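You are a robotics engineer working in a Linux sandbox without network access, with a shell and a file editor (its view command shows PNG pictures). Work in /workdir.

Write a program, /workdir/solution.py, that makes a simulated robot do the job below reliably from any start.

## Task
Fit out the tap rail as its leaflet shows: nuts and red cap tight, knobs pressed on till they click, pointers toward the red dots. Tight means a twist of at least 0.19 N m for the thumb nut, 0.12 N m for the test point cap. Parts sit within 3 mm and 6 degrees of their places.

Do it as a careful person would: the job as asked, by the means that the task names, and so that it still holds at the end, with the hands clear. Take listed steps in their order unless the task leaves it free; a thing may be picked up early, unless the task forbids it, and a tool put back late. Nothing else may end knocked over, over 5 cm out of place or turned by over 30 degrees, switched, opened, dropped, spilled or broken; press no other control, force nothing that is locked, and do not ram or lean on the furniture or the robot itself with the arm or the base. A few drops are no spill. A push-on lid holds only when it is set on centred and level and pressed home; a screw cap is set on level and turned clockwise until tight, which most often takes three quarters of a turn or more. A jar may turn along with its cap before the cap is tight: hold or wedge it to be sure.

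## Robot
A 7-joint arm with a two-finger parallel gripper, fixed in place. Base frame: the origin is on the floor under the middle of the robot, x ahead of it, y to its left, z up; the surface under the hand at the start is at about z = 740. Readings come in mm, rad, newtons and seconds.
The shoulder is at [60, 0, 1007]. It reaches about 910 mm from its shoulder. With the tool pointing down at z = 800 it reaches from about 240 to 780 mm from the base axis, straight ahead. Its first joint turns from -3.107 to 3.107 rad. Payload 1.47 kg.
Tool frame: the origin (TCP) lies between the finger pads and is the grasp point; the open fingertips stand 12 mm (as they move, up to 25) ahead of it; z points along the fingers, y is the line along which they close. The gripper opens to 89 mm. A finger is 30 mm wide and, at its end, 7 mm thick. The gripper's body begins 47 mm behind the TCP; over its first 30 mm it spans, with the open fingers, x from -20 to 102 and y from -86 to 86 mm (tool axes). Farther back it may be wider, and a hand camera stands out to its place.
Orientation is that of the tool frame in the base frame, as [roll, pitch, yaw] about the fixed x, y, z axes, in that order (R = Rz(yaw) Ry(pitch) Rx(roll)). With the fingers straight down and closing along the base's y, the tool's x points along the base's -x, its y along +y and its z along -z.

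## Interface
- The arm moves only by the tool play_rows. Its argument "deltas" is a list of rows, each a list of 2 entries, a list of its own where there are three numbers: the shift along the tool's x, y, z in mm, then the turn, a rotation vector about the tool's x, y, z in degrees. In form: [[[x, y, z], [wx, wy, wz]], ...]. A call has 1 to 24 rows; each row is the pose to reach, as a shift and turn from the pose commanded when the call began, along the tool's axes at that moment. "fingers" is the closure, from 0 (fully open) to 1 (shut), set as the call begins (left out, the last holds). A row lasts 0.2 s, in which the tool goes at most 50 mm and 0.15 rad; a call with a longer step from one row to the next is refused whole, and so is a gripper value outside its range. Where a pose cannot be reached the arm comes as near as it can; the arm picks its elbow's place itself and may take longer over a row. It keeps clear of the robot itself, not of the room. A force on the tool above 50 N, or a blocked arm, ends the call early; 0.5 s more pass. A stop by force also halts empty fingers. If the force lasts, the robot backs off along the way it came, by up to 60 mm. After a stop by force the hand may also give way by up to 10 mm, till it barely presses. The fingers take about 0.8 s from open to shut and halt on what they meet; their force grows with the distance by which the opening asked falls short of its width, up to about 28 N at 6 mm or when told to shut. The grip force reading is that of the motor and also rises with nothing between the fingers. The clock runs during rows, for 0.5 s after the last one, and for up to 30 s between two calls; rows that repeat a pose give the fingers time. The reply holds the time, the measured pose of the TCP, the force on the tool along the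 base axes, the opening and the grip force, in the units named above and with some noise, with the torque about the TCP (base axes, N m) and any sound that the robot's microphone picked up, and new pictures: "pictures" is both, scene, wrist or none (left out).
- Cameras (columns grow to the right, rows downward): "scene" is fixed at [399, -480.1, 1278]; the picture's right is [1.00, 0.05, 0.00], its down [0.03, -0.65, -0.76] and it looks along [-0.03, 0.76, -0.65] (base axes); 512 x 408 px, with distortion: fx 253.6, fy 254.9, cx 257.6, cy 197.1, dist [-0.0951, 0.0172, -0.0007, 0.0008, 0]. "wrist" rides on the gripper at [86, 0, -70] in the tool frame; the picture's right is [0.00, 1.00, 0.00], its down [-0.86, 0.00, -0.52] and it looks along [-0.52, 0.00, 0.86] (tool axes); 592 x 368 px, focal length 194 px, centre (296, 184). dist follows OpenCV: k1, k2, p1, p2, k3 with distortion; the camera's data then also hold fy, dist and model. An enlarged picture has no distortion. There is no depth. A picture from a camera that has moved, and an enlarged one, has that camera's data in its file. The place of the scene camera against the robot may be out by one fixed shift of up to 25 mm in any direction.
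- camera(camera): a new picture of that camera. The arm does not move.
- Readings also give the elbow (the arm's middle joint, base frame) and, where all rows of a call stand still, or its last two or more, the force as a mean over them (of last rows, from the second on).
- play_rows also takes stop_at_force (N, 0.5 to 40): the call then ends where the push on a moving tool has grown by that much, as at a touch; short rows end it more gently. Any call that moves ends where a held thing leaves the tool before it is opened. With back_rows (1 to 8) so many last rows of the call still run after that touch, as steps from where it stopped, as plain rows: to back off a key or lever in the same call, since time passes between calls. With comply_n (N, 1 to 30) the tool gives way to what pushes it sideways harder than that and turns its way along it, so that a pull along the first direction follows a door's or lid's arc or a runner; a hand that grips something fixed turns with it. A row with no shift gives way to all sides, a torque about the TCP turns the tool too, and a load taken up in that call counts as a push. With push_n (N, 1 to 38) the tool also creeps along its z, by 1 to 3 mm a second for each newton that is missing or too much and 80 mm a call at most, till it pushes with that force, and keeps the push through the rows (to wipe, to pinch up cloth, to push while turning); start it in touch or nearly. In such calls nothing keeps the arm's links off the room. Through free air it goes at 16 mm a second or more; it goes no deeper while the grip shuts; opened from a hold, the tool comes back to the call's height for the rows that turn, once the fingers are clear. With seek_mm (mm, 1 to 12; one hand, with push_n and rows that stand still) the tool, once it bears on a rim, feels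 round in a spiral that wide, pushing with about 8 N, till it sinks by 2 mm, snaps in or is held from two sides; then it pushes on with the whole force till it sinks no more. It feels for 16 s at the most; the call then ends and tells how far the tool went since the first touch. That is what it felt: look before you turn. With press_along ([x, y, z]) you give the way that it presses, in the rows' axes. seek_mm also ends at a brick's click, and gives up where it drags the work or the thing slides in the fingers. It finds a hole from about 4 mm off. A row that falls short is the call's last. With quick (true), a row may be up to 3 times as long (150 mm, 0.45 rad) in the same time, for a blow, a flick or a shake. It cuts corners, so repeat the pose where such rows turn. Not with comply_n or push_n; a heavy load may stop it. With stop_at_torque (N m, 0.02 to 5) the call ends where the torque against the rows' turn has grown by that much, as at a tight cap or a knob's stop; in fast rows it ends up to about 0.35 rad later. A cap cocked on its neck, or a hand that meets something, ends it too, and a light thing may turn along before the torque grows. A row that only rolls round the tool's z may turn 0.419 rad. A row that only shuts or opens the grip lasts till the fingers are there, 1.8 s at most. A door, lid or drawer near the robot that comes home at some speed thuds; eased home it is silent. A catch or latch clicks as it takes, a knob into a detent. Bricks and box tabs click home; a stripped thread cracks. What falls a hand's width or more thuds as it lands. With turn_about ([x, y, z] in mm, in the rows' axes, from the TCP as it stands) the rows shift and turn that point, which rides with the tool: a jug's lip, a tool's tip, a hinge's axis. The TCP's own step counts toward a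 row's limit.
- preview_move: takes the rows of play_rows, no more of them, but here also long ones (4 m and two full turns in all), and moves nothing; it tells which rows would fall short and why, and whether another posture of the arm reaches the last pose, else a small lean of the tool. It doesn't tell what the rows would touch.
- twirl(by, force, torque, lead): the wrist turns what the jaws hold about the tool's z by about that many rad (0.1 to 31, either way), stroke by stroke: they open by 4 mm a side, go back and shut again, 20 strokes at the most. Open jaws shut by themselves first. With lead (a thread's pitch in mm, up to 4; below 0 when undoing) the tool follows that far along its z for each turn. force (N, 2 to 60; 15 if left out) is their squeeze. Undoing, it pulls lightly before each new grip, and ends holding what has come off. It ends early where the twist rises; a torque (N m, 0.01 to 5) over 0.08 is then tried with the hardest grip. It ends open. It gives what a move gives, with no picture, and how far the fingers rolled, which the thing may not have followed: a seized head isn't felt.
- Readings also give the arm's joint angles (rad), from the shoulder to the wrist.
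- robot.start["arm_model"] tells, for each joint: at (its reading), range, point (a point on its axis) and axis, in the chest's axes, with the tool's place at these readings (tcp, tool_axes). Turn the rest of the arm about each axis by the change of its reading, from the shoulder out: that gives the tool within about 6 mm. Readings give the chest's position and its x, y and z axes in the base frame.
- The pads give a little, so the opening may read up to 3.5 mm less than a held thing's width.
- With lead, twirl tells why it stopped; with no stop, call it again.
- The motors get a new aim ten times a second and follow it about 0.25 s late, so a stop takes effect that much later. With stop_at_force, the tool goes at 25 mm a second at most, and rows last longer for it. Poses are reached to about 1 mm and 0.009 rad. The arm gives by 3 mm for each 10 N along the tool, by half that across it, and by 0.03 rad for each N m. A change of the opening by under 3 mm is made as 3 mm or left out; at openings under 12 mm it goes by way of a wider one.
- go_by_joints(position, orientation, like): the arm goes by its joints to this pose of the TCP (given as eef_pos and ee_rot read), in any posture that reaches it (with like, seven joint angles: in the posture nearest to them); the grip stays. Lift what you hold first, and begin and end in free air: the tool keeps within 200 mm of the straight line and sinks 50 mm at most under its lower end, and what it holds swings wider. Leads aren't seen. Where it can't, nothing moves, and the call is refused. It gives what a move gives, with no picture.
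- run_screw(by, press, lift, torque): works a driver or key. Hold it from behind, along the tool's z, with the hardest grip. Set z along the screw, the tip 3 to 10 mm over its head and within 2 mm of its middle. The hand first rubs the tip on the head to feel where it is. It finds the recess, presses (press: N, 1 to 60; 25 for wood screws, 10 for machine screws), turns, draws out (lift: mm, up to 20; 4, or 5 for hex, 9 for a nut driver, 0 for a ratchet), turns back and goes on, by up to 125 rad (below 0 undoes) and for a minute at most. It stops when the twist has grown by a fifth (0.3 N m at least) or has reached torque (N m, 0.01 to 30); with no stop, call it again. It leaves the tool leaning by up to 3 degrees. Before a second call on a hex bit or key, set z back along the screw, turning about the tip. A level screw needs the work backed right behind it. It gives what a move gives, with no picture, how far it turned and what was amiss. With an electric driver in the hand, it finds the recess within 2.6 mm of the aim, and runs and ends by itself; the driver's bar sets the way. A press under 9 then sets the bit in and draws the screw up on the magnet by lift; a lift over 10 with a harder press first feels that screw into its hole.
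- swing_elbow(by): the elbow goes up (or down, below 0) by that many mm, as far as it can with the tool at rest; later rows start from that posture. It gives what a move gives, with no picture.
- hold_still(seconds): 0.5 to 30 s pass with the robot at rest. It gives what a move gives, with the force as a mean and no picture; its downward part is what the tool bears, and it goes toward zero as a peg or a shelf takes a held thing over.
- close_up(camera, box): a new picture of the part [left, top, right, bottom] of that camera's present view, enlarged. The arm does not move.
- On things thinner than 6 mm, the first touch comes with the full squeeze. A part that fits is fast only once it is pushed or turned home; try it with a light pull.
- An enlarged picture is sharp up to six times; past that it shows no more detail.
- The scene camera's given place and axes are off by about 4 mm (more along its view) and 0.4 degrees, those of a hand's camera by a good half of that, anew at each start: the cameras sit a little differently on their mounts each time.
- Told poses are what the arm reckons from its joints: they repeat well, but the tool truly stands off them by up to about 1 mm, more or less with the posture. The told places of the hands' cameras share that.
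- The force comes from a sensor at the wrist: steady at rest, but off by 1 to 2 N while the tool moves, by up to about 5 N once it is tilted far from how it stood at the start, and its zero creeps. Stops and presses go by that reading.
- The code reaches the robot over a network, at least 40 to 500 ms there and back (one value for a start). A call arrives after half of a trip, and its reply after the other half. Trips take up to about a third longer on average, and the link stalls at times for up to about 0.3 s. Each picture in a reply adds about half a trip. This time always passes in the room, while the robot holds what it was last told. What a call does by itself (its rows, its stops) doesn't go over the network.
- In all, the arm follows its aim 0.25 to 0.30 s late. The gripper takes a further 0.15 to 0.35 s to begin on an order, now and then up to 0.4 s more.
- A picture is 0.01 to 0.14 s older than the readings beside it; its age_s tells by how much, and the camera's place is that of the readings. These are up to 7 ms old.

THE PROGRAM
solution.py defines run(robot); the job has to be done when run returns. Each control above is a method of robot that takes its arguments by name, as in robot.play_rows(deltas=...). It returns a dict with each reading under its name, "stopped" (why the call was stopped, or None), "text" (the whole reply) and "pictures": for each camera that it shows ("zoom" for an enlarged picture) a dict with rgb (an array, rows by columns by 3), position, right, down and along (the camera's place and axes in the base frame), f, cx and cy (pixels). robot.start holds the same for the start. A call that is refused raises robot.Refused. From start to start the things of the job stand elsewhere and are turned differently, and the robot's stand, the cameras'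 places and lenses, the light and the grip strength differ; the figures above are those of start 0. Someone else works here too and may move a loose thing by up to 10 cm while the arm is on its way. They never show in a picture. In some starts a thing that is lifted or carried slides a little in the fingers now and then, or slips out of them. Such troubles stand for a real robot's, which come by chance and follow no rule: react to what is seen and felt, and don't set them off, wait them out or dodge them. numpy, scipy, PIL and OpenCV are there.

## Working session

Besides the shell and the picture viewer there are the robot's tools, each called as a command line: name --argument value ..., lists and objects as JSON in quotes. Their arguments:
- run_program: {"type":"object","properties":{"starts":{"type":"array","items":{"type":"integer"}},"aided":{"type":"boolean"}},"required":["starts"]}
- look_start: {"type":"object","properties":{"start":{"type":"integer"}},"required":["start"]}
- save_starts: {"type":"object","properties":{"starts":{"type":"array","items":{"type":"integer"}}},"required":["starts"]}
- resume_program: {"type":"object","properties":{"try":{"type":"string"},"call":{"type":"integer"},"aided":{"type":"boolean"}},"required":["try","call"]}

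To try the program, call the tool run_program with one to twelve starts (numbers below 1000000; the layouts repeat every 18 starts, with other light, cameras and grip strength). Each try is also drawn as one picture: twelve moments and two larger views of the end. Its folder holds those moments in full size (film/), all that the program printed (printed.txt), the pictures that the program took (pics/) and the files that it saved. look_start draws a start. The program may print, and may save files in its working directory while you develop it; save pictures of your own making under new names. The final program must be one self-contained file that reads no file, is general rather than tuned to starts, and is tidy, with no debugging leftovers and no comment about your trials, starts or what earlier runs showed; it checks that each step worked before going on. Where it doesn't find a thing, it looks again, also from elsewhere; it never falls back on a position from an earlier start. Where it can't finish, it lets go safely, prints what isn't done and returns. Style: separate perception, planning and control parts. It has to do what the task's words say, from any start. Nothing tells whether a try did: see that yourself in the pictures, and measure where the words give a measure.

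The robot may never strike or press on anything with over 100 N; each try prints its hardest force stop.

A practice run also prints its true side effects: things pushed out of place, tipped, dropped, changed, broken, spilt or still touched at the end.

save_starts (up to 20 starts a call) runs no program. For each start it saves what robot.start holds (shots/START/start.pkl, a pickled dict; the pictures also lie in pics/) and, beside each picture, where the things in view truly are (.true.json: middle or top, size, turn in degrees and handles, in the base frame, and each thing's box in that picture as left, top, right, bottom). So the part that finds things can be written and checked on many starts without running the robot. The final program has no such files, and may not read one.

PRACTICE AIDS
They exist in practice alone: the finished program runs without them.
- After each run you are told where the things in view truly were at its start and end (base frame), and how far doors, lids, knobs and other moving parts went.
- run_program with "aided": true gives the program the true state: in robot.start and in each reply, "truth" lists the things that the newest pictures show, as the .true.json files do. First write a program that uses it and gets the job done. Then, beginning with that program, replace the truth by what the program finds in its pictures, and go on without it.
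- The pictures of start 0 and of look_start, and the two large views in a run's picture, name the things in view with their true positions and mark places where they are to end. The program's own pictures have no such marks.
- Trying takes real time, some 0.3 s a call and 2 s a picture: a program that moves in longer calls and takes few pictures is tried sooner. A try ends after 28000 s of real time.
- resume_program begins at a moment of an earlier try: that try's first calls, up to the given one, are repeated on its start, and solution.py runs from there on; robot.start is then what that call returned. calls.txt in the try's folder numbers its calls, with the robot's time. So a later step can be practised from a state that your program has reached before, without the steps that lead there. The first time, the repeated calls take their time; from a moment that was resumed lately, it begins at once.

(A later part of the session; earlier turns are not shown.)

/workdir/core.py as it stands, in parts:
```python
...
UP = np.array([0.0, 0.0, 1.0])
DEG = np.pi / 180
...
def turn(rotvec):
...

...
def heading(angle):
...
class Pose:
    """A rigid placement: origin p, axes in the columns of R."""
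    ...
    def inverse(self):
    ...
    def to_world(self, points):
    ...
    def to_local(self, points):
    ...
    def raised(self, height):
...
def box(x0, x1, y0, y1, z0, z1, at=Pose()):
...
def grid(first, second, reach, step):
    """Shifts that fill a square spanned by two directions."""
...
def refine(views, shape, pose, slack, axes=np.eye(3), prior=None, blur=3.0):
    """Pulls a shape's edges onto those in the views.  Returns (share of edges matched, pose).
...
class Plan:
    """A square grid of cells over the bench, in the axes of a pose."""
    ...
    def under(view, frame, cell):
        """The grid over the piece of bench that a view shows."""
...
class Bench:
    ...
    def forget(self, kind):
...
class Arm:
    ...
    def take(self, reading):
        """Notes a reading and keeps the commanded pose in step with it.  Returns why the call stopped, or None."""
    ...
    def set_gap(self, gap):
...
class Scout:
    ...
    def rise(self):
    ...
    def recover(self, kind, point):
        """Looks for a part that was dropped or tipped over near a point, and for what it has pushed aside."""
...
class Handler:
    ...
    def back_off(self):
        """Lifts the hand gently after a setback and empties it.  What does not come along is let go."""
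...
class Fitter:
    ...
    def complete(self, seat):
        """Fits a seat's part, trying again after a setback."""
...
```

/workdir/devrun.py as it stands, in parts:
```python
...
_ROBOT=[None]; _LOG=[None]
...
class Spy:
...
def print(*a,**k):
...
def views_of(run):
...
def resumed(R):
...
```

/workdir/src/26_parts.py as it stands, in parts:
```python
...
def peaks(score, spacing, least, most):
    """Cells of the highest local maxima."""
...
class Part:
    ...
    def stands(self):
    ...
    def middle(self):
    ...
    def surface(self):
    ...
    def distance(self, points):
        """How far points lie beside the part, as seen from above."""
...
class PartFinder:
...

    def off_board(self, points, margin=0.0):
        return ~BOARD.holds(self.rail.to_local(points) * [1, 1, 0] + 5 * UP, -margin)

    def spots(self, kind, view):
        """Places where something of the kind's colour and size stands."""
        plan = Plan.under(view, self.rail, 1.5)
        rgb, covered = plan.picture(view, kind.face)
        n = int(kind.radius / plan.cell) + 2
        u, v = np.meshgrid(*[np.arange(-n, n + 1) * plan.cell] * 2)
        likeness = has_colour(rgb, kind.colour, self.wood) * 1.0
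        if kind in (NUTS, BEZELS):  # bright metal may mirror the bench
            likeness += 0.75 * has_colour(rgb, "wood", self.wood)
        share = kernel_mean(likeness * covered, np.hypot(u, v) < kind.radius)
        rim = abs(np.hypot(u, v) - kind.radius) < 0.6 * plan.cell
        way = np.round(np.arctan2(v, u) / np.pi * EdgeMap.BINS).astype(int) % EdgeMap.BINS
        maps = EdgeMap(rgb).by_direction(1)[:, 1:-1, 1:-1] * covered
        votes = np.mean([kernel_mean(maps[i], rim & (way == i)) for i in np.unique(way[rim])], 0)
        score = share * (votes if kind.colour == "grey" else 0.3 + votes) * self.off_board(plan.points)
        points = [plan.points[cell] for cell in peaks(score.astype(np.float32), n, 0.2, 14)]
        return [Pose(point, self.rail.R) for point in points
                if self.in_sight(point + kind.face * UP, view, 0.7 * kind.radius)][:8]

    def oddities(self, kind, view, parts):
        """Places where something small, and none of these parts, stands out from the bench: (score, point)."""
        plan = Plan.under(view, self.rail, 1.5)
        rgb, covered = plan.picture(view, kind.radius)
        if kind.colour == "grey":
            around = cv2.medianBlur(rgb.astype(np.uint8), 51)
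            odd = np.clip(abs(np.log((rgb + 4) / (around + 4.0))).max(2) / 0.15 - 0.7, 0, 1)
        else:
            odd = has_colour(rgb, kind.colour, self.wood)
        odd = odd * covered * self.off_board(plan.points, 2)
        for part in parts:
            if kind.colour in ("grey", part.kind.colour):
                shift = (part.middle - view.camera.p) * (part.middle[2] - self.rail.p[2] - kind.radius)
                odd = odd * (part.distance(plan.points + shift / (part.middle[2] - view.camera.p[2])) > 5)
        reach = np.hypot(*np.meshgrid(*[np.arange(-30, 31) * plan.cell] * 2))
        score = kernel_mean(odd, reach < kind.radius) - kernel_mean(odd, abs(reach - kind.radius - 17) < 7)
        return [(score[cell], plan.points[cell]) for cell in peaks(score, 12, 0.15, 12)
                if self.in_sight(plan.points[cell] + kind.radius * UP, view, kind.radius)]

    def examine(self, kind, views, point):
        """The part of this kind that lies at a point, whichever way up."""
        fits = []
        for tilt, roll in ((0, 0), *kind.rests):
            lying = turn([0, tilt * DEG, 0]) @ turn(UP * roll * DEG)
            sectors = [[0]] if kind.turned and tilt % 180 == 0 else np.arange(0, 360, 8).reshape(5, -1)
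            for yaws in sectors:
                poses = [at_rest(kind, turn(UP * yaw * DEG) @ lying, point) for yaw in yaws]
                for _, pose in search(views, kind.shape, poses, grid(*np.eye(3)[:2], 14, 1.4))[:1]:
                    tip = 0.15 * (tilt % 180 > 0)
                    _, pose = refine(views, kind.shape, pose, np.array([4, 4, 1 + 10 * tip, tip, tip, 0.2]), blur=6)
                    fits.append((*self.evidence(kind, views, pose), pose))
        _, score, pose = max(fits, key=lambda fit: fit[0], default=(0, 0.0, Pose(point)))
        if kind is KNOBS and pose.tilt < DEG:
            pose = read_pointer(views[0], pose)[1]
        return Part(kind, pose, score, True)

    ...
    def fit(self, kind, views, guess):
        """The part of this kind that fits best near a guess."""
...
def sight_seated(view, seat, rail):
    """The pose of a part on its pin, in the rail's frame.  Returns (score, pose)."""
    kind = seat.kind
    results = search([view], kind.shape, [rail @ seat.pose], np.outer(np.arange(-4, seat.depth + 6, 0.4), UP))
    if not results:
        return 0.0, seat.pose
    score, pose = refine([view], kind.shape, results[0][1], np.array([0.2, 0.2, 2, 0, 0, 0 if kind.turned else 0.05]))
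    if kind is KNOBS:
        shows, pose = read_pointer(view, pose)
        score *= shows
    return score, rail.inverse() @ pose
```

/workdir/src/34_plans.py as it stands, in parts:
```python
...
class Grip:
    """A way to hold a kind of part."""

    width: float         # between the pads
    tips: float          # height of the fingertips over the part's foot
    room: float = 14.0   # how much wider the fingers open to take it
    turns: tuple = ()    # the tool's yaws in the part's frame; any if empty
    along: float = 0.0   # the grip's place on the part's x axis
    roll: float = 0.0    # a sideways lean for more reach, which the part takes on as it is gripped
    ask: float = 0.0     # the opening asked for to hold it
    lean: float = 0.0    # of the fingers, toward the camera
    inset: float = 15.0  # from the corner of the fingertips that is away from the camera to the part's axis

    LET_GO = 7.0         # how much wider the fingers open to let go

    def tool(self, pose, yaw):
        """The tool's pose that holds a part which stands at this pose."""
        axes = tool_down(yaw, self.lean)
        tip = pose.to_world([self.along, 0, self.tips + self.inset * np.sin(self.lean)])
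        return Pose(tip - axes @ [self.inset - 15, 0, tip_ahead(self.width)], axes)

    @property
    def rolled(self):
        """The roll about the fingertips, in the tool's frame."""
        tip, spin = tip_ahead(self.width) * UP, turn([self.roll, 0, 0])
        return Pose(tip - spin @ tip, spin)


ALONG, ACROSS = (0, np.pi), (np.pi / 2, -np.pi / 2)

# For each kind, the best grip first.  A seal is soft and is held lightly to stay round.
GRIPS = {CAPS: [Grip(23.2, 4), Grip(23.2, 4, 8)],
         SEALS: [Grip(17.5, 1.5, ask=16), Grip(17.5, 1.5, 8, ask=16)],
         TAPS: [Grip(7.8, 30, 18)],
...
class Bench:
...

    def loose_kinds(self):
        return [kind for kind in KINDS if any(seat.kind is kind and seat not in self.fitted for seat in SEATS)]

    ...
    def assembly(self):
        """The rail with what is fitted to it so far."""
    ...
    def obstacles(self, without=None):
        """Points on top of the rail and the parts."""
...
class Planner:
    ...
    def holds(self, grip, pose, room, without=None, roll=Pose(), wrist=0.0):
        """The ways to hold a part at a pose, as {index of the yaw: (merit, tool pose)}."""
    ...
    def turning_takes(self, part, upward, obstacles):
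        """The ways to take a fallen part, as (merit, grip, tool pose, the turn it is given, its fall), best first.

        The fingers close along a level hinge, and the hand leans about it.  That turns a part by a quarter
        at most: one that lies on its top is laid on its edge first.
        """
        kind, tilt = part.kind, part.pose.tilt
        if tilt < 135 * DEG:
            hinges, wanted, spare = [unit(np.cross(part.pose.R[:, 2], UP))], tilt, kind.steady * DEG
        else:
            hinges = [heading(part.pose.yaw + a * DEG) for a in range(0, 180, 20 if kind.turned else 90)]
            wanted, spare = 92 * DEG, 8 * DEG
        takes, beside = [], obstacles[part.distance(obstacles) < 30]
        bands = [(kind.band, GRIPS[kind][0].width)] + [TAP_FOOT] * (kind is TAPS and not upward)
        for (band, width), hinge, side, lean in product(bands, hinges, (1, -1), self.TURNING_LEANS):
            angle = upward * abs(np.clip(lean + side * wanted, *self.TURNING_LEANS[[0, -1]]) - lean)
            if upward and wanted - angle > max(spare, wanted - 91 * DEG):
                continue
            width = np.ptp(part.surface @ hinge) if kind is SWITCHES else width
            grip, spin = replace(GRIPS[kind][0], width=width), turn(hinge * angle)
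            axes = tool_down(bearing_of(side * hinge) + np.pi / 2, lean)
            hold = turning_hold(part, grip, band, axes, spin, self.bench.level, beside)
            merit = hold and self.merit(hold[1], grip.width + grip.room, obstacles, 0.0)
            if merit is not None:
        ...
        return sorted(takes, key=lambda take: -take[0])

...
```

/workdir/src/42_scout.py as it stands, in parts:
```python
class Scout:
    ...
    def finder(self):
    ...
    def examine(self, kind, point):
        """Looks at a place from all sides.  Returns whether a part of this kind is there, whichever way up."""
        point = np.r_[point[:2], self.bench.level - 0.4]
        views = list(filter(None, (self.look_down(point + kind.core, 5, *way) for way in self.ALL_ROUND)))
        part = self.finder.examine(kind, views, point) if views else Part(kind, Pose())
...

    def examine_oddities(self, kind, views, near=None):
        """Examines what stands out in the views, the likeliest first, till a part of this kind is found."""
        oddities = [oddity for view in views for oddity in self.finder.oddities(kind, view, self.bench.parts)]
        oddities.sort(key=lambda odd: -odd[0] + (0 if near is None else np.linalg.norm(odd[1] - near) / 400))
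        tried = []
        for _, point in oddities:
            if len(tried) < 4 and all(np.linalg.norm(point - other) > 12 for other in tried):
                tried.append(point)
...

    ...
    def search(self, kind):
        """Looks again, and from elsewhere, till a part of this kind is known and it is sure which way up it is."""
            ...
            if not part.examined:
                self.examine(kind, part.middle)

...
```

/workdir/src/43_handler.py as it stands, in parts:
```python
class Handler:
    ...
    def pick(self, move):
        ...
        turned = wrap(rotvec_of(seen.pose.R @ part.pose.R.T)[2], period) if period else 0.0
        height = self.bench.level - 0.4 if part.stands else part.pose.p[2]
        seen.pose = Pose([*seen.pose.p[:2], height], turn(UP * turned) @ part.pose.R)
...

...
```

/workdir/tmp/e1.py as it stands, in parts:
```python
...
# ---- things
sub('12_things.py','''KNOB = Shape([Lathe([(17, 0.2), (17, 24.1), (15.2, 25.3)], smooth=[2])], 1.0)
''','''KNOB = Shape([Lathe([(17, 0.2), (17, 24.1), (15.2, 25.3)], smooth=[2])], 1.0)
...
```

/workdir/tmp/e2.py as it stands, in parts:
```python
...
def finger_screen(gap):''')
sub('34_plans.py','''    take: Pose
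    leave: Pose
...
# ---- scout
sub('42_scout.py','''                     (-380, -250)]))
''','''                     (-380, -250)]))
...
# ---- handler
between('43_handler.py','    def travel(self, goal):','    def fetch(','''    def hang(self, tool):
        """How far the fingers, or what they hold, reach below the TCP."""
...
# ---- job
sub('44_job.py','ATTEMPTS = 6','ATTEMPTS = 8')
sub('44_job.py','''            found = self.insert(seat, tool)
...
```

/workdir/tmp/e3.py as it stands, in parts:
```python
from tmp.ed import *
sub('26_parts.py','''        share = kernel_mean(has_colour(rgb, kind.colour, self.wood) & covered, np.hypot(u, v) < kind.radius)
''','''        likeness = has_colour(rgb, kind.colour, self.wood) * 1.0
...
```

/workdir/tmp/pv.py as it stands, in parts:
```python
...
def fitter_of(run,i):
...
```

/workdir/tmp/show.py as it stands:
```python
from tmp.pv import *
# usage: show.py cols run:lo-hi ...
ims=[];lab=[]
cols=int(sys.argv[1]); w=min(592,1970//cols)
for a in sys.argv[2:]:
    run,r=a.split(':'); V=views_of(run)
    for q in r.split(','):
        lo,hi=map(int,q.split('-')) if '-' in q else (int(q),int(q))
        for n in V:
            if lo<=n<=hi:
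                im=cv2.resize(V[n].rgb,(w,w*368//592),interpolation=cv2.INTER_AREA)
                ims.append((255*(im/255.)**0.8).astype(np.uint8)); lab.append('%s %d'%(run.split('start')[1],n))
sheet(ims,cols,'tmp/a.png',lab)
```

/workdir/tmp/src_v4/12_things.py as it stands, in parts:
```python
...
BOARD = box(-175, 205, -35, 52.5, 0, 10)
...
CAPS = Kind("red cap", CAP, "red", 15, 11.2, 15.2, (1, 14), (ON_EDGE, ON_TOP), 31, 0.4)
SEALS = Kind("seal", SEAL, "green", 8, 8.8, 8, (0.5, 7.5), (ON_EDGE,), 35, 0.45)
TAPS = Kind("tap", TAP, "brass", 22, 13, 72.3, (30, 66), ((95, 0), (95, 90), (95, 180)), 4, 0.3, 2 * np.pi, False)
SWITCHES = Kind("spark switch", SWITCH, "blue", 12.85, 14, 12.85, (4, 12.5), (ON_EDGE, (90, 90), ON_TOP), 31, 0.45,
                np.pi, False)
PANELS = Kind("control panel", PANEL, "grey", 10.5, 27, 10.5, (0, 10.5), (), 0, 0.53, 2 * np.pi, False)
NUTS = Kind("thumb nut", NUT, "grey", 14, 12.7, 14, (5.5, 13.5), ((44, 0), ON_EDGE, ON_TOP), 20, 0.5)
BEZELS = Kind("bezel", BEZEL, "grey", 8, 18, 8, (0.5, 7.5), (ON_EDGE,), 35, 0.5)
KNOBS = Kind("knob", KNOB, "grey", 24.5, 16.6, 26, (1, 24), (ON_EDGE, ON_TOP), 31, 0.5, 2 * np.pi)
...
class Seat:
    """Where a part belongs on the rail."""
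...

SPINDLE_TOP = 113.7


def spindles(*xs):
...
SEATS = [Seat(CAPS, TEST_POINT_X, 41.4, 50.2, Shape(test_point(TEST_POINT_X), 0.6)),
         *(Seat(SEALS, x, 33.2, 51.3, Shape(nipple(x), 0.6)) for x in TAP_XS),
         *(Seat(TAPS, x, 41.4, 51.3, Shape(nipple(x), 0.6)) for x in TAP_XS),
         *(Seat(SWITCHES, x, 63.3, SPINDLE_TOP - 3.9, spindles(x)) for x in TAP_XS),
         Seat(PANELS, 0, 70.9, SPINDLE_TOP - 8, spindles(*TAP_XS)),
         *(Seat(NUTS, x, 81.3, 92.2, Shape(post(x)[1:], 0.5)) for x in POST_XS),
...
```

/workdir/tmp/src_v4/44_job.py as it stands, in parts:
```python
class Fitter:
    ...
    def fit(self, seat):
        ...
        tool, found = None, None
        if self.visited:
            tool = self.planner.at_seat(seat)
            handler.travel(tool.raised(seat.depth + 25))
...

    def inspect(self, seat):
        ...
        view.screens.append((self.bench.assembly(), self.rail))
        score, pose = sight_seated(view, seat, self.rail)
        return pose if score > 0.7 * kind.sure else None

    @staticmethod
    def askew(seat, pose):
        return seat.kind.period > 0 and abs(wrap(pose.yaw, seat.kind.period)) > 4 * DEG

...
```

View /workdir/tmp/a.png

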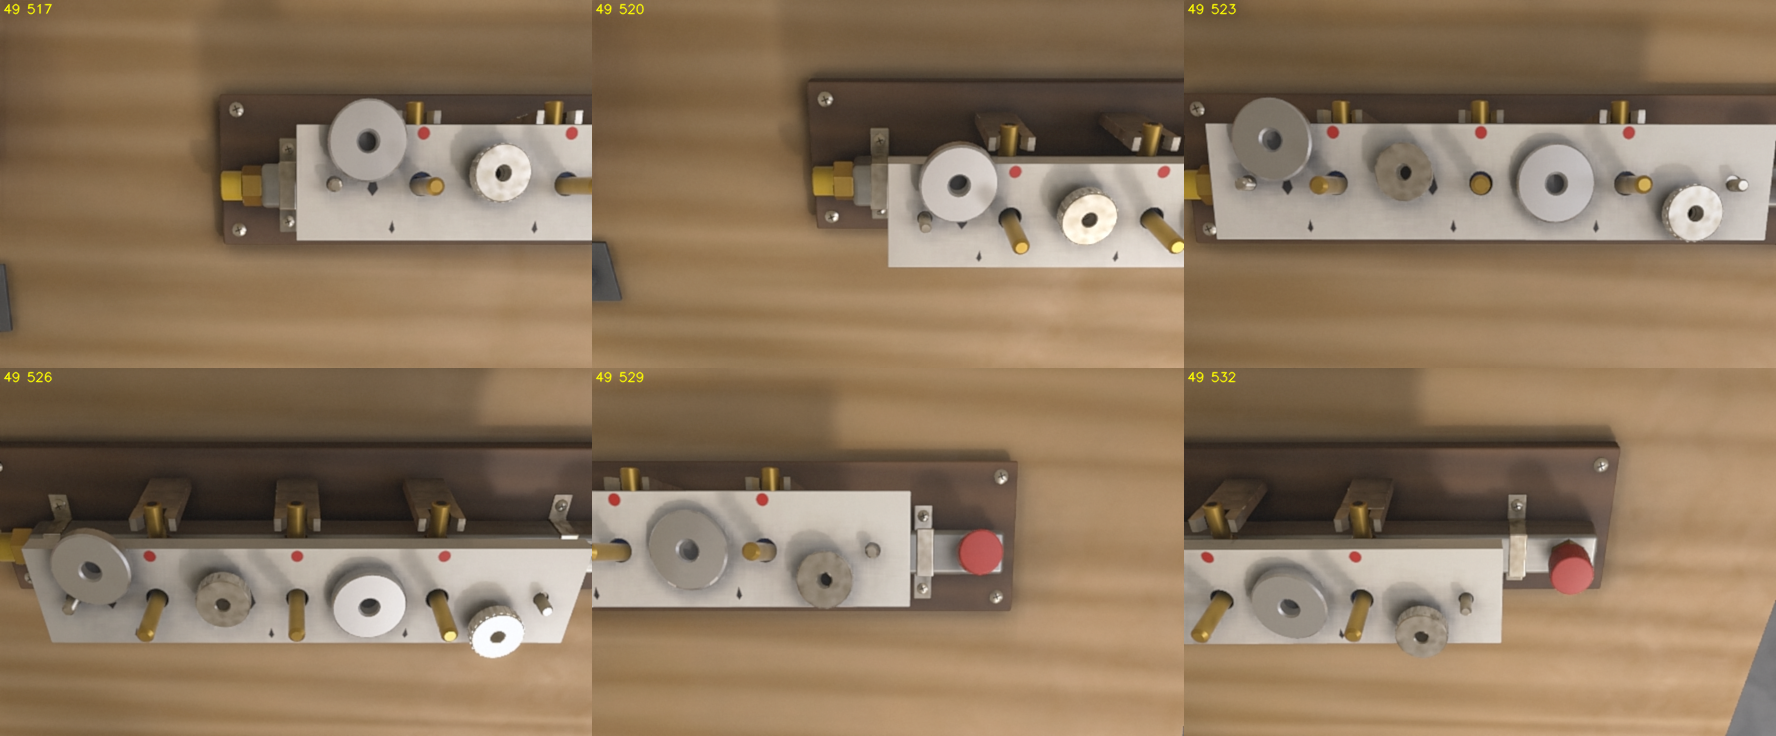

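```bash
cd /workdir; cat > tmp/e.py <<'EOF'
from tmp.ed import *
# shelves
sub('12_things.py','''SPINDLE_TOP = 113.7
''','''SPINDLE_TOP = 113.7
FITTED_PANEL = box(-130, 140, -27, 27, 70.9, 81.4)
''')
sub('12_things.py','''Seat(PANELS, 0, 70.9, SPINDLE_TOP''','''Seat(PANELS, 0, FITTED_PANEL.z0, SPINDLE_TOP''')
sub('26_parts.py','''    def off_board(self, points, margin=0.0):
        return ~BOARD.holds(self.rail.to_local(points) * [1, 1, 0] + 5 * UP, -margin)

    def spots(self, kind, view):
        """Places where something of the kind's colour and size stands."""
        plan = Plan.under(view, self.rail, 1.5)
''','''    def over(self, shelf, points, margin=0.0):
        """Which points lie over a level face of the rail."""
        return shelf.holds(self.rail.to_local(points) * [1, 1, 0] + (shelf.z0 + 5) * UP, -margin)

    def off_board(self, points, margin=0.0):
        return ~self.over(BOARD, points, margin)

    def spots(self, kind, view, shelf=None):
        """Places on the bench, or on a face of the rail, where something of the kind's colour and size stands."""
        plan = Plan.under(view, self.rail.raised(shelf.z1 if shelf else 0), 1.5)
''')
sub('26_parts.py','''        score = share * (votes if kind.colour == "grey" else 0.3 + votes) * self.off_board(plan.points)
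''','''        score = share * (votes if kind.colour == "grey" else 0.3 + votes)
        score *= self.over(shelf, plan.points) if shelf else self.off_board(plan.points)
''')
sub('26_parts.py','''    def examine(self, kind, views, point):''','''    def perches(self, kind, view, shelf):
        """Places on a face of the rail, clear of what is fitted, where a dropped part may lie: (score, point)."""
        pins = self.rail.to_world([seat.pose.p for seat in SEATS if seat.kind is kind])
        parts = [self.fit(kind, [view], spot) for spot in self.spots(kind, view, shelf)]
        return [(part.score, np.r_[part.pose.p[:2], self.rail.p[2] + shelf.z1]) for part in parts
                if part.score > 0.7 * kind.sure and part.distance(pins).min() > 2]

    def examine(self, kind, views, point):''')
sub('26_parts.py','''    return score, rail.inverse() @ pose
''','''    return score, rail.inverse() @ pose


def sight_cocked(view, seat, rail):
    """The pose of a part that hangs askew on the tip of its pin, in the rail's frame.  Returns (score, pose)."""
    tip = rail @ seat.pose.raised(seat.depth - 2)
    poses = [Pose(tip.p, turn(heading(a * DEG) * tilt * DEG) @ tip.R) for a in range(0, 360, 45) for tilt in (14, 30)]
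    results = search([view], seat.kind.shape, poses, grid(*view.camera.R.T[:2], 6, 0.6))
    score, pose = max((refine([view], seat.kind.shape, pose, np.array([2, 2, 2, 0.2, 0.2, 0])) for _, pose in results[:3]),
                      key=lambda fit: fit[0], default=(0.0, tip))
    return score, rail.inverse() @ pose
''')
sub('34_plans.py','''    def loose_kinds(self):''','''    @property
    def shelves(self):
        """The level faces of the rail on which a dropped part may stay."""
        return [BOARD] + [FITTED_PANEL] * any(seat.kind is PANELS for seat in self.fitted)

    def floor_under(self, part):
        """The height of what a part lies on."""
        floors = self.level + np.array([-0.4] + [shelf.z1 for shelf in self.shelves])
        return floors[abs(floors - part.surface[:, 2].min()).argmin()]

    def loose_kinds(self):''')
sub('34_plans.py','''spin, self.bench.level, beside)''','''spin, floor, beside)''')
sub('34_plans.py','''        takes, beside = [], obstacles[part.distance(obstacles) < 30]
''','''        takes, beside, floor = [], obstacles[part.distance(obstacles) < 30], self.bench.floor_under(part) + 0.4
''')
sub('34_plans.py','''[Grip(17.5, 1.5, ask=16), Grip(17.5, 1.5, 8, ask=16)]''','''[Grip(17.5, 1.7, ask=16), Grip(17.5, 1.7, 8, ask=16)]''')
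sub('43_handler.py','''        height = self.bench.level - 0.4 if part.stands else part.pose.p[2]''','''        height = self.bench.floor_under(part) if part.stands else part.pose.p[2]''')
sub('42_scout.py','''        point = np.r_[point[:2], self.bench.level - 0.4]
        views''','''        views''')
sub('42_scout.py','''        """Looks at a place from all sides.  Returns whether a part of this kind is there, whichever way up."""''',
'''        """Looks at a spot from all sides.  Returns whether a part of this kind lies on it, whichever way up."""''')
sub('42_scout.py','''        oddities = [oddity for view in views for oddity in self.finder.oddities(kind, view, self.bench.parts)]
''','''        finder, oddities = self.finder, []
        for view in views:
            oddities += finder.oddities(kind, view, self.bench.parts)
            oddities += [perch for shelf in self.bench.shelves for perch in finder.perches(kind, view, shelf)]
''')
sub('42_scout.py','''            if len(tried) < 4 and''','''            if len(tried) < 5 and''')
sub('42_scout.py','''                self.examine(kind, part.middle)''','''                self.examine(kind, np.r_[part.middle[:2], self.bench.floor_under(part)])''')
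sub('26_parts.py','''        return [(score[cell], plan.points[cell]) for cell in peaks(score, 12, 0.15, 12)''','''        return [(score[cell], plan.points[cell] - 0.4 * UP) for cell in peaks(score, 12, 0.15, 12)''')
sub('44_job.py','''        score, pose = sight_seated(view, seat, self.rail)
        return pose if score > 0.7 * kind.sure else None
''','''        score, pose = sight_seated(view, seat, self.rail)
        if score > 0.7 * kind.sure:
            return pose
        score, pose = sight_cocked(view, seat, self.rail) if kind is SEALS else (0.0, None)
        return pose if score > kind.sure else None
''')
sub('44_job.py','''        if self.visited:
''','''        if self.visited or kind in self.bench.fallen:
''')
EOF
./py tmp/e.py; echo "" > exp.py; ./mkexp; cat > tmp/t.py <<'EOF'
from tmp.pv import *
import time
V=views_of('045_start60'); F=fitter_of('042_start60',3); seat=SEATS[3]
for n in sorted(V):
    v=V[n]
    if np.linalg.norm((v.tool.p-(F.bench.rail@seat.pose).p))<75 and v.gap>20:
        v.screens.append((F.bench.assembly(),F.bench.rail)); t=time.time()
        s,p=sight_cocked(v,seat,F.bench.rail); print(n,round(s,2),p.p,p.tilt/DEG,time.time()-t)
V=views_of('042_start60')
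k=0
for n in sorted(V):
    v=V[n]
    if n>172 and np.linalg.norm((v.tool.p-(F.bench.rail@seat.pose).p))<75 and v.gap>20 and k<4:
        k+=1; v.screens.append((F.bench.assembly(),F.bench.rail)); t=time.time()
        s,p=sight_cocked(v,seat,F.bench.rail); print('empty',n,round(s,2),p.p,p.tilt/DEG,time.time()-t)
for run,i,kinds in (('046_start49',0,(CAPS,SEALS,SWITCHES,TAPS,NUTS,BEZELS,KNOBS)),('047_start49',11,(NUTS,BEZELS,KNOBS))):
    F=fitter_of(run,i); S=F.handler.scout; B=F.bench; V=views_of(run)
    for n in sorted(V)[-6::2]:
        v=V[n]; v.screens.append((B.assembly(),B.rail))
        # as wide and coarse as a recovery view
        w=copy(v); w.__dict__.pop('edges',None); w.rgb=cv2.resize(v.rgb,None,fx=.6,fy=.6,interpolation=cv2.INTER_AREA); w.f=v.f*.6; w.centre=(v.centre+.5)*.6-.5; w.size=np.array(w.rgb.shape[1::-1])
        for kind in kinds:
            t=time.time(); P=[p for sh in B.shelves for p in S.finder.perches(kind,w,sh)]
            if P: print(run,n,kind.name,[(round(float(s),2),B.rail.to_local(p).round().tolist()) for s,p in P],round(time.time()-t,1))
EOF
./py tmp/t.py
```

```text
221 0.7 [70.51  0.04 48.97] 20.742220864868298 0.42356276512145996
269 0.71 [70.43  0.02 48.79] 20.252855961495165 0.4160287380218506
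317 0.69 [70.42 -0.25 48.95] 20.126704223209774 0.421983003616333
365 0.7 [70.47  0.17 48.83] 20.446901987055252 0.41931915283203125
413 0.71 [70.57  0.14 48.9 ] 20.26427373134898 0.43008995056152344
461 0.7 [70.6   0.01 48.98] 20.258593422871694 0.42188429832458496
509 0.71 [70.41 -0.04 48.81] 20.131739830447252 0.42468929290771484
empty 233 0.24 [76.66 -2.37 47.56] 33.08292675003253 0.4187660217285156
empty 240 0.0 [70.   0.  49.3] 0.0 0.3094058036804199
empty 287 0.23 [76.63 -2.62 47.24] 33.238539634390676 0.4705381393432617
empty 291 0.21 [76.79 -2.83 47.54] 32.80630946954626 0.47997188568115234
046_start49 161 red cap [(0.62, [156.0, 28.0, 10.0])] 0.1
046_start49 167 red cap [(0.83, [156.0, 29.0, 10.0])] 0.1
047_start49 517 thumb nut [(0.77, [-36.0, 5.0, 81.0])] 0.6
047_start49 517 bezel [(0.8, [-97.0, 20.0, 81.0])] 0.6
047_start49 523 thumb nut [(0.78, [100.0, -13.0, 81.0]), (0.36, [26.0, -1.0, 81.0])] 0.8
047_start49 523 bezel [(0.77, [35.0, 1.0, 81.0]), (0.59, [-97.0, 20.0, 81.0])] 0.7
047_start49 529 thumb nut [(0.55, [100.0, -13.0, 81.0])] 1.0
047_start49 529 bezel [(0.43, [35.0, 1.0, 81.0])] 0.6
```

```bash
cd /workdir; cat > exp.py <<'EOF'
RESUME=('042_start60',3)
def run(robot):
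    R=_ROBOT[0]=Spy(robot); _LOG[0]=open('log.txt','w'); _T0[0]=_time.time()
    F=resumed(R); R.n=211; H=F.handler; S=H.scout; B=F.bench; A=F.arm
    A.take(robot.start); A.aim=A.pose
    B.forget(SEALS)
    try:
        A.set_gap(30); S.recover(SEALS,A.pose.p)
        F.complete(SEATS[3])
    except Setback as e: print('Stopped',e)
    H.back_off(); S.rise()
EOF
./mkexp
```

```text
(no output)
```

resume_program --try "045_start60" --call 211

```text
start 60: the program ran to its end; ended at 507 s after 30 calls; force stops 0; side effects: none; picture: runs/048_start60/film.png
truly, at the start (base frame, mm): tap seal middle [461.0, 118.0, 744.0], turned -40.0 degrees; gas tap middle [669.0, 201.0, 776.0], turned 100.0 degrees; spark switch middle [731.0, -125.0, 746.0], turned 113.0 degrees; bezel middle [361.0, 108.0, 744.0], turned -119.0 degrees; tap seal middle [750.0, 237.0, 744.0], turned -174.0 degrees; gas tap middle [607.0, 271.0, 776.0], turned -163.0 degrees; spark switch middle [536.0, 22.0, 746.0], turned 10.0 degrees; bezel middle [470.0, 219.0, 744.0], turned 28.0 degrees; tap seal middle [570.0, -61.0, 744.0], turned 6.0 degrees; gas tap middle [590.0, 128.0, 776.0], turned 167.0 degrees; spark switch middle [544.0, -237.0, 746.0], turned 6.0 degrees; bezel middle [422.0, -5.0, 744.0], turned 103.0 degrees; control panel middle [763.0, 55.0, 745.0], turned -88.0 degrees; control knob middle [628.0, -218.0, 753.0], turned 118.0 degrees; control knob middle [792.0, -169.0, 753.0], turned -92.0 degrees; control knob middle [794.0, -262.0, 753.0], turned -127.0 degrees
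truly, at the end (base frame, mm): tap seal middle [643.0, 15.0, 778.0], turned -12.0 degrees; gas tap middle [669.0, 201.0, 776.0], turned 100.0 degrees; spark switch middle [731.0, -125.0, 746.0], turned 113.0 degrees; bezel middle [361.0, 108.0, 744.0], turned -119.0 degrees; tap seal middle [644.0, -55.0, 778.0], turned 114.0 degrees; gas tap middle [607.0, 271.0, 776.0], turned -163.0 degrees; spark switch middle [536.0, 22.0, 746.0], turned 10.0 degrees; bezel middle [470.0, 219.0, 744.0], turned 28.0 degrees; tap seal middle [643.0, 85.0, 778.0], turned 27.0 degrees; gas tap middle [590.0, 128.0, 776.0], turned 167.0 degrees; spark switch middle [544.0, -237.0, 746.0], turned 6.0 degrees; bezel middle [422.0, -5.0, 744.0], turned 103.0 degrees; control panel middle [763.0, 55.0, 745.0], turned -88.0 degrees; control knob middle [628.0, -218.0, 753.0], turned 118.0 degrees; control knob middle [792.0, -169.0, 753.0], turned -92.0 degrees; control knob middle [794.0, -262.0, 753.0], turned -127.0 degrees
```

```bash
cd /workdir; cut -c1-200 runs/048_start60/log.txt; cat > exp.py <<'EOF'
RESUME=('047_start49',11)
def run(robot):
    R=_ROBOT[0]=Spy(robot); _LOG[0]=open('log.txt','w'); _T0[0]=_time.time()
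    F=resumed(R); H=F.handler; S=H.scout; B=F.bench; A=F.arm
    B.fallen|={NUTS,BEZELS,KNOBS}
    try:
        for x in (-60,70):
            S.recover(NUTS,B.rail.to_world([x,0,0])); S.recover(BEZELS,B.rail.to_world([x,0,0]))
        for seat in SEATS[11:18]: F.complete(seat)
    except Setback as e: print('Stopped',e)
    H.back_off(); S.rise()
EOF
./mkexp
```

```text
SEAT 3 seal at x = 70 on the rail call 216 t 459.8 real 10 j [ 0.08 -0.04 -0.19  2.13  0.04  0.74 -0.14]
   sight_seated 0.66 [ 0.04  0.1  14.54] -0.0
   feel met at [ 0.77 -0.05 17.04] [-0.13 -0.09  0.08] [-0.1  -0.01  0.  ]
   press 26 over floor 1.04 left [-0.43 -0.29  1.08]
   sight_seated 0.7 [-0.2   0.39 -1.14] -0.0
```

resume_program --try "047_start49" --call 533

```text
start 49: the program ran to its end; ended at 5339 s after 1590 calls; force stops 0; side effects: rail knob on the floor; picture: runs/049_start49/film.png
truly, at the start (base frame, mm): tap seal middle [653.0, 293.0, 744.0], turned 1.0 degrees; gas tap middle [506.0, 353.0, 776.0], turned -53.0 degrees; spark switch middle [752.0, -36.0, 746.0], turned -146.0 degrees; bezel middle [369.0, 304.0, 744.0], turned -17.0 degrees; tap seal middle [637.0, 331.0, 744.0], turned 44.0 degrees; gas tap middle [416.0, 392.0, 776.0], turned -152.0 degrees; spark switch middle [734.0, -200.0, 746.0], turned -77.0 degrees; bezel middle [469.0, 11.0, 744.0], turned 29.0 degrees; tap seal middle [420.0, 276.0, 744.0], turned -130.0 degrees; gas tap middle [354.0, 221.0, 776.0], turned 77.0 degrees; spark switch middle [679.0, -116.0, 746.0], turned 21.0 degrees; bezel middle [491.0, -188.0, 744.0], turned -113.0 degrees; control panel middle [729.0, 156.0, 745.0], turned -96.0 degrees; control knob middle [468.0, -76.0, 753.0], turned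 -37.0 degrees; control knob middle [601.0, -175.0, 753.0], turned 16.0 degrees; control knob middle [687.0, -52.0, 753.0], turned -113.0 degrees
truly, at the end (base frame, mm): 
thumb nut at x = -112 on the rail: it is not in its place
thumb nut at x = -112 on the rail: it is not in its place
thumb nut at x = -112 on the rail: it is not in its place
thumb nut at x = -112 on the rail: it is not in its place
thumb nut at x = -112 on the rail: it is not in its place
thumb nut at x = 122 on the rail: no thumb nut was found
thumb nut at x = 122 on the rail: no thumb nut was found
thumb nut at x = 122 on the rail: no thumb nut was found
thumb nut at x = 122 on the rail: no thumb nut was found
thumb nut at x = 122 on the rail: no thumb nut was found
thumb nut at x = 122 on the rail: no thumb nut was found
thumb nut at x = 122 on the rail: no thumb nut was found
thumb nut at x = 122 on the rail: no thumb nut was found
Stopped the thumb nut at x = 122 on the rail could not be fitted
```

```bash
cd /workdir; cut -c1-210 runs/049_start49/log.txt | head -120
```

```text
   examine #548 thumb nut [720.38  95.51] -> 0.28 [724.47  95.87 751.88] axis [0.23 0.75 0.62]
   examine #560 thumb nut [469.89 103.43] -> 0.03 [459.07  94.07 753.32] axis [-1.   -0.02 -0.  ]
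   examine #572 thumb nut [580.62  15.56] -> 0.72 [580.66  14.94 828.71] axis [-0.  0.  1.]
   examine #587 bezel [594.16  79.82] -> 0.68 [594.27  79.26 825.65] axis [-0.  0.  1.]
   examine #602 thumb nut [580.59  14.82] -> 0.72 [580.65  14.93 828.55] axis [-0.  0.  1.]
   examine #617 bezel [460.58 121.98] -> 0.04 [445.55 129.8  759.23] axis [-0.98  0.21 -0.  ]
   examine #629 bezel [458.83 -28.02] -> 0.04 [444.46 -27.34 759.94] axis [-1.    0.08  0.02]
   examine #641 bezel [433.3  -47.47] -> 0.06 [430.45 -42.65 757.95] axis [-1.   -0.06 -0.02]
   examine #653 bezel [593.57  80.  ] -> 0.67 [594.14  79.25 825.49] axis [0. 0. 1.]
SEAT 11 thumb nut at x = -112 on the rail call 653 t 1284.9 real 327 j [ 0.38  0.18  0.09  1.56 -0.32  1.44 -1.41]
   sight_seated 0.08 [ 0.   -0.03  4.74] -0.0
   next_move thumb nut direct tilt 0 -> 0 grip 26+14 lean 0 -> 0 clear 3.27 60.0
   look_at thumb nut [580.67  14.52] -> 0.58 [-0.04  0.98  0.26] -0.0
   grasp gap 25.9 27.6 [ 0.4   0.   29.49] foot z 81.01
   sight_held 0.76 [-0.04  0.29  0.11] -0.0 | free 0.8 [-0.98  0.34  0.92] [-0.23 -0.9   0.  ]
   sight_pin [-0.41 -0.43 -1.45]
   feel met at [-0.03  0.37  4.34] [ 0.02 -0.22  0.72] [-0.04 -0.06 -0.03]
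   insert [-0.44 -0.13  6.84]
   twirl 17.45  855.4
   twirl 2.34 the twist at the wrist rose to 855.5
   twist 0.16
   twist 0.16
   twist 0.23
   sight_seated 0.63 [-0.17 -0.03  4.19] -0.0
PRINT #755 thumb nut at x = -112 on the rail: it is not in its place
   sight_seated 0.66 [-0.32  0.    3.11] -0.0
   twirl 0.49 the twist at the wrist rose to 855.0
   twist 0.26
   sight_seated 0.6 [-0.27  0.06  3.86] -0.0
PRINT #777 thumb nut at x = -112 on the rail: it is not in its place
   sight_seated 0.67 [-0.27  0.    3.5 ] -0.0
   twirl 0.02 the twist at the wrist rose to 855.5
   twist 0.25
   sight_seated 0.57 [-0.12  0.03  3.8 ] -0.0
PRINT #808 thumb nut at x = -112 on the rail: it is not in its place
   sight_seated 0.68 [-0.19  0.01  3.35] 0.0
   twirl 0.19 the twist at the wrist rose to 855.2
   twist 0.24
   sight_seated 0.57 [-0.22  0.01  3.69] 0.0
PRINT #839 thumb nut at x = -112 on the rail: it is not in its place
   sight_seated 0.67 [-0.31  0.02  3.21] -0.0
   twirl 0.02 the twist at the wrist rose to 855.0
   twist 0.25
   sight_seated 0.65 [-0.23  0.04  3.63] -0.0
PRINT #861 thumb nut at x = -112 on the rail: it is not in its place
   sight_seated 0.69 [-0.25  0.04  3.31] -0.0
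   twirl 0.02 the twist at the wrist rose to 854.7
   twist 0.26
   sight_seated 0.65 [-0.16  0.03  3.57] -0.0
SEAT 12 thumb nut at x = 122 on the rail call 881 t 1743.8 real 1016 j [ 0.44  0.45 -0.04  1.7   0.02  0.99  0.28]
   sight_seated 0.09 [-0.01  0.    4.72] -0.0
   survey 0 knob 0.73 758,23; bezel 0.84 723,91; bezel 0.47 594,80;
   examine #913 thumb nut [805.45 177.76] -> 0.33 [818.7  177.95 753.97] axis [-0.98  0.2  -0.03]
   examine #925 thumb nut [609.39 440.59] -> 0.22 [593.49 452.61 755.82] axis [ 1.   -0.02 -0.08]
   examine #934 thumb nut [802.21 345.45] -> 0.32 [817.71 331.07 754.28] axis [ 0.92 -0.38  0.06]
   examine #943 thumb nut [ 793.94 -109.03] -> 0.28 [ 802.92 -117.26  752.51] axis [-1.    0.   -0.02]
   examine #952 thumb nut [ 799.34 -404.15] -> 0.29 [ 787.51 -417.31  753.3 ] axis [0.75 0.   0.66]
   survey 1 knob 0.74 757,24; bezel 0.77 723,91; bezel 0.59 771,99; bezel 0.52 592,79;
   examine #988 thumb nut [540.04 435.63] -> 0.29 [531.34 437.69 751.56] axis [-0.02 -1.    0.01]
   examine #1000 thumb nut [740.41  64.79] -> 0.16 [725.38  80.56 750.18] axis [0.12 0.53 0.84]
   examine #1012 thumb nut [ 273.37 -349.41] -> 0.02 [ 259.06 -343.87  753.24] axis [-0.5   0.87  0.03]
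   examine #1024 thumb nut [ 376.77 -406.58] -> 0.02 [ 375.43 -417.36  747.21] axis [ 0.  0. -1.]
   examine #1036 thumb nut [611.08 439.14] -> 0.23 [625.48 431.6  753.29] axis [ 0.   -1.    0.03]
PRINT #1036 thumb nut at x = 122 on the rail: no thumb nut was found
   sight_seated 0.09 [ 0.   -0.    4.52] 0.0
   survey 0 knob 0.74 758,23; bezel 0.84 723,91; bezel 0.50 775,106; bezel 0.52 592,79;
   examine #1069 thumb nut [805.33 177.49] -> 0.35 [818.58 177.54 754.03] axis [-0.98  0.2  -0.03]
   examine #1081 thumb nut [610.77 438.82] -> 0.22 [606.05 453.53 749.61] axis [-1.    0.09 -0.04]
   examine #1090 thumb nut [801.93 345.25] -> 0.31 [812.77 353.47 755.3 ] axis [ 0.05  1.   -0.04]
   examine #1099 thumb nut [ 793.67 -109.24] -> 0.28 [ 802.13 -111.07  753.33] axis [ 0.98 -0.17  0.02]
   examine #1108 thumb nut [712.76 432.65] -> 0.21 [717.55 445.61 750.69] axis [ 1.   -0.07  0.01]
   survey 1 knob 0.76 757,24; bezel 0.77 723,91; bezel 0.60 772,99; bezel 0.51 592,78;
   examine #1144 thumb nut [540.12 435.08] -> 0.29 [531.01 437.91 750.7 ] axis [-0.01 -1.    0.  ]
   examine #1156 thumb nut [738.99  64.25] -> 0.16 [725.1   80.01 750.77] axis [0.14 0.5  0.85]
   examine #1168 thumb nut [ 375.64 -408.8 ] -> 0.02 [ 373.24 -413.05  747.41] axis [ 0. -0. -1.]
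   examine #1180 thumb nut [ 272.23 -350.13] -> 0.01 [ 281.04 -335.68  747.12] axis [ 0.  0. -1.]
   examine #1189 thumb nut [907.41 309.97] -> 0.33 [892.24 310.76 751.67] axis [ 0.46 -0.87 -0.18]
PRINT #1189 thumb nut at x = 122 on the rail: no thumb nut was found
   sight_seated 0.09 [-0.01 -0.01  4.67] 0.0
   survey 0 knob 0.74 758,24; bezel 0.83 724,91; bezel 0.51 775,107; bezel 0.51 592,78;
   examine #1222 thumb nut [803.96 177.74] -> 0.33 [818.68 177.71 753.84] axis [-0.98  0.2  -0.04]
   examine #1231 thumb nut [ 799.51 -403.86] -> 0.29 [ 800.8  -417.28  751.92] axis [ 1.   -0.01  0.08]
   examine #1243 thumb nut [609.4  440.57] -> 0.22 [593.56 454.   756.23] axis [ 1.   -0.06 -0.08]
   examine #1252 thumb nut [806.82 345.64] -> 0.34 [820.95 334.15 753.7 ] axis [ 0.9  -0.42  0.14]
   examine #1261 thumb nut [ 795.56 -108.84] -> 0.29 [ 801.69 -115.43  752.44] axis [ 0.99 -0.14  0.05]
   survey 1 knob 0.75 757,23; bezel 0.76 723,91; bezel 0.57 772,99; bezel 0.56 592,79;
   examine #1297 thumb nut [540.05 436.39] -> 0.32 [530.67 437.61 751.7 ] axis [-0.   -1.    0.02]
   examine #1309 thumb nut [ 378.47 -408.56] -> 0.02 [ 373.5  -413.    747.34] axis [-0. -0. -1.]
   examine #1321 thumb nut [738.92  64.06] -> 0.16 [724.74  80.21 750.66] axis [0.12 0.5  0.86]
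   examine #1333 thumb nut [ 275.07 -349.89] -> 0.01 [ 263.65 -336.99  753.34] axis [ 0.55 -0.83 -0.04]
   examine #1345 thumb nut [611.39 438.91] -> 0.22 [606.24 453.65 751.32] axis [-1.    0.06 -0.04]
PRINT #1345 thumb nut at x = 122 on the rail: no thumb nut was found
   sight_seated 0.09 [-0.02 -0.    3.86] -0.0
   survey 0 knob 0.73 758,24; bezel 0.84 723,91; bezel 0.51 775,106; bezel 0.56 592,79;
   examine #1379 thumb nut [803.69 178.42] -> 0.35 [818.35 177.03 754.01] axis [-0.98  0.2  -0.03]
   examine #1391 thumb nut [610.63 438.25] -> 0.23 [606.04 453.06 751.88] axis [-1.    0.06 -0.  ]
   examine #1400 thumb nut [801.27 345.34] -> 0.3 [812.43 353.5  755.07] axis [ 0.04  1.   -0.05]
   examine #1409 thumb nut [712.62 432.07] -> 0.22 [717.56 445.2  750.91] axis [ 1.   -0.06  0.02]
   examine #1418 thumb nut [808.51 367.41] -> 0.38 [813.72 367.41 751.6 ] axis [-0.06 -1.    0.01]
   survey 1 knob 0.75 757,24; bezel 0.78 723,91; bezel 0.59 772,99; bezel 0.51 592,79;
   examine #1454 thumb nut [540.18 435.98] -> 0.27 [531.28 437.97 750.73] axis [-0.01 -1.   -0.01]
   examine #1466 thumb nut [740.55  65.15] -> 0.16 [725.72  80.19 753.09] axis [-0.16 -0.99  0.  ]
   examine #1478 thumb nut [ 275.09 -348.8 ] -> 0.02 [ 280.72 -338.1   746.98] axis [-0. -0. -1.]
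   examine #1490 thumb nut [ 376.99 -408.97] -> 0.02 [ 373.98 -418.99  746.89] axis [-0. -0. -1.]
   examine #1499 thumb nut [907.47 310.87] -> 0.27 [894.28 320.18 751.75] axis [-1.   -0.   -0.07]
PRINT #1499 thumb nut at x = 122 on the rail: no thumb nut was found
   sight_seated 0.09 [-0.01 -0.01  4.25] -0.0
   survey 0 knob 0.71 758,24; bezel 0.83 723,91; bezel 0.51 775,106; bezel 0.51 592,79;
   examine #1532 thumb nut [804.46 177.22] -> 0.34 [818.91 178.48 754.18] axis [-0.98  0.19 -0.04]
   examine #1544 thumb nut [611.4  438.54] -> 0.22 [606.27 453.15 751.35] axis [-1.    0.05 -0.04]
   examine #1553 thumb nut [ 793.84 -110.41] -> 0.31 [ 800.93 -116.63  752.25] axis [ 1.   -0.03  0.  ]
   examine #1562 thumb nut [805.1  344.07] -> 0.34 [820.62 330.17 755.89] axis [-0.97  0.23 -0.07]
   examine #1571 thumb nut [ 800.51 -402.82] -> 0.29 [ 800.54 -417.01  752.46] axis [ 1.   -0.02  0.07]
   survey 1 knob 0.75 757,24; bezel 0.77 723,91; bezel 0.59 772,99; bezel 0.55 592,79;
   examine #1607 thumb nut [541.89 438.06] -> 0.28 [531.35 438.2  750.61] axis [-0.02 -1.    0.01]
   examine #1619 thumb nut [740.77  65.73] -> 0.18 [726.22  81.17 754.72] axis [ 0.28 -0.96 -0.08]
   examine #1631 thumb nut [ 377.22 -408.13] -> 0.02 [ 374.57 -419.34  747.31] axis [-0.  0. -1.]
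   examine #1643 thumb nut [ 273.82 -349.45] -> 0.02 [ 259.15 -343.95  753.22] axis [-0.48  0.87  0.04]
   examine #1655 thumb nut [611.04 440.58] -> 0.22 [606.28 455.26 750.48] axis [-0.99  0.09 -0.05]
PRINT #1655 thumb nut at x = 122 on the rail: no thumb nut was found
```

```bash
cd /workdir; ./py tmp/show.py 3 049_start49:530-540,572-575,745-756,878-900
```

```text
(no output)
```

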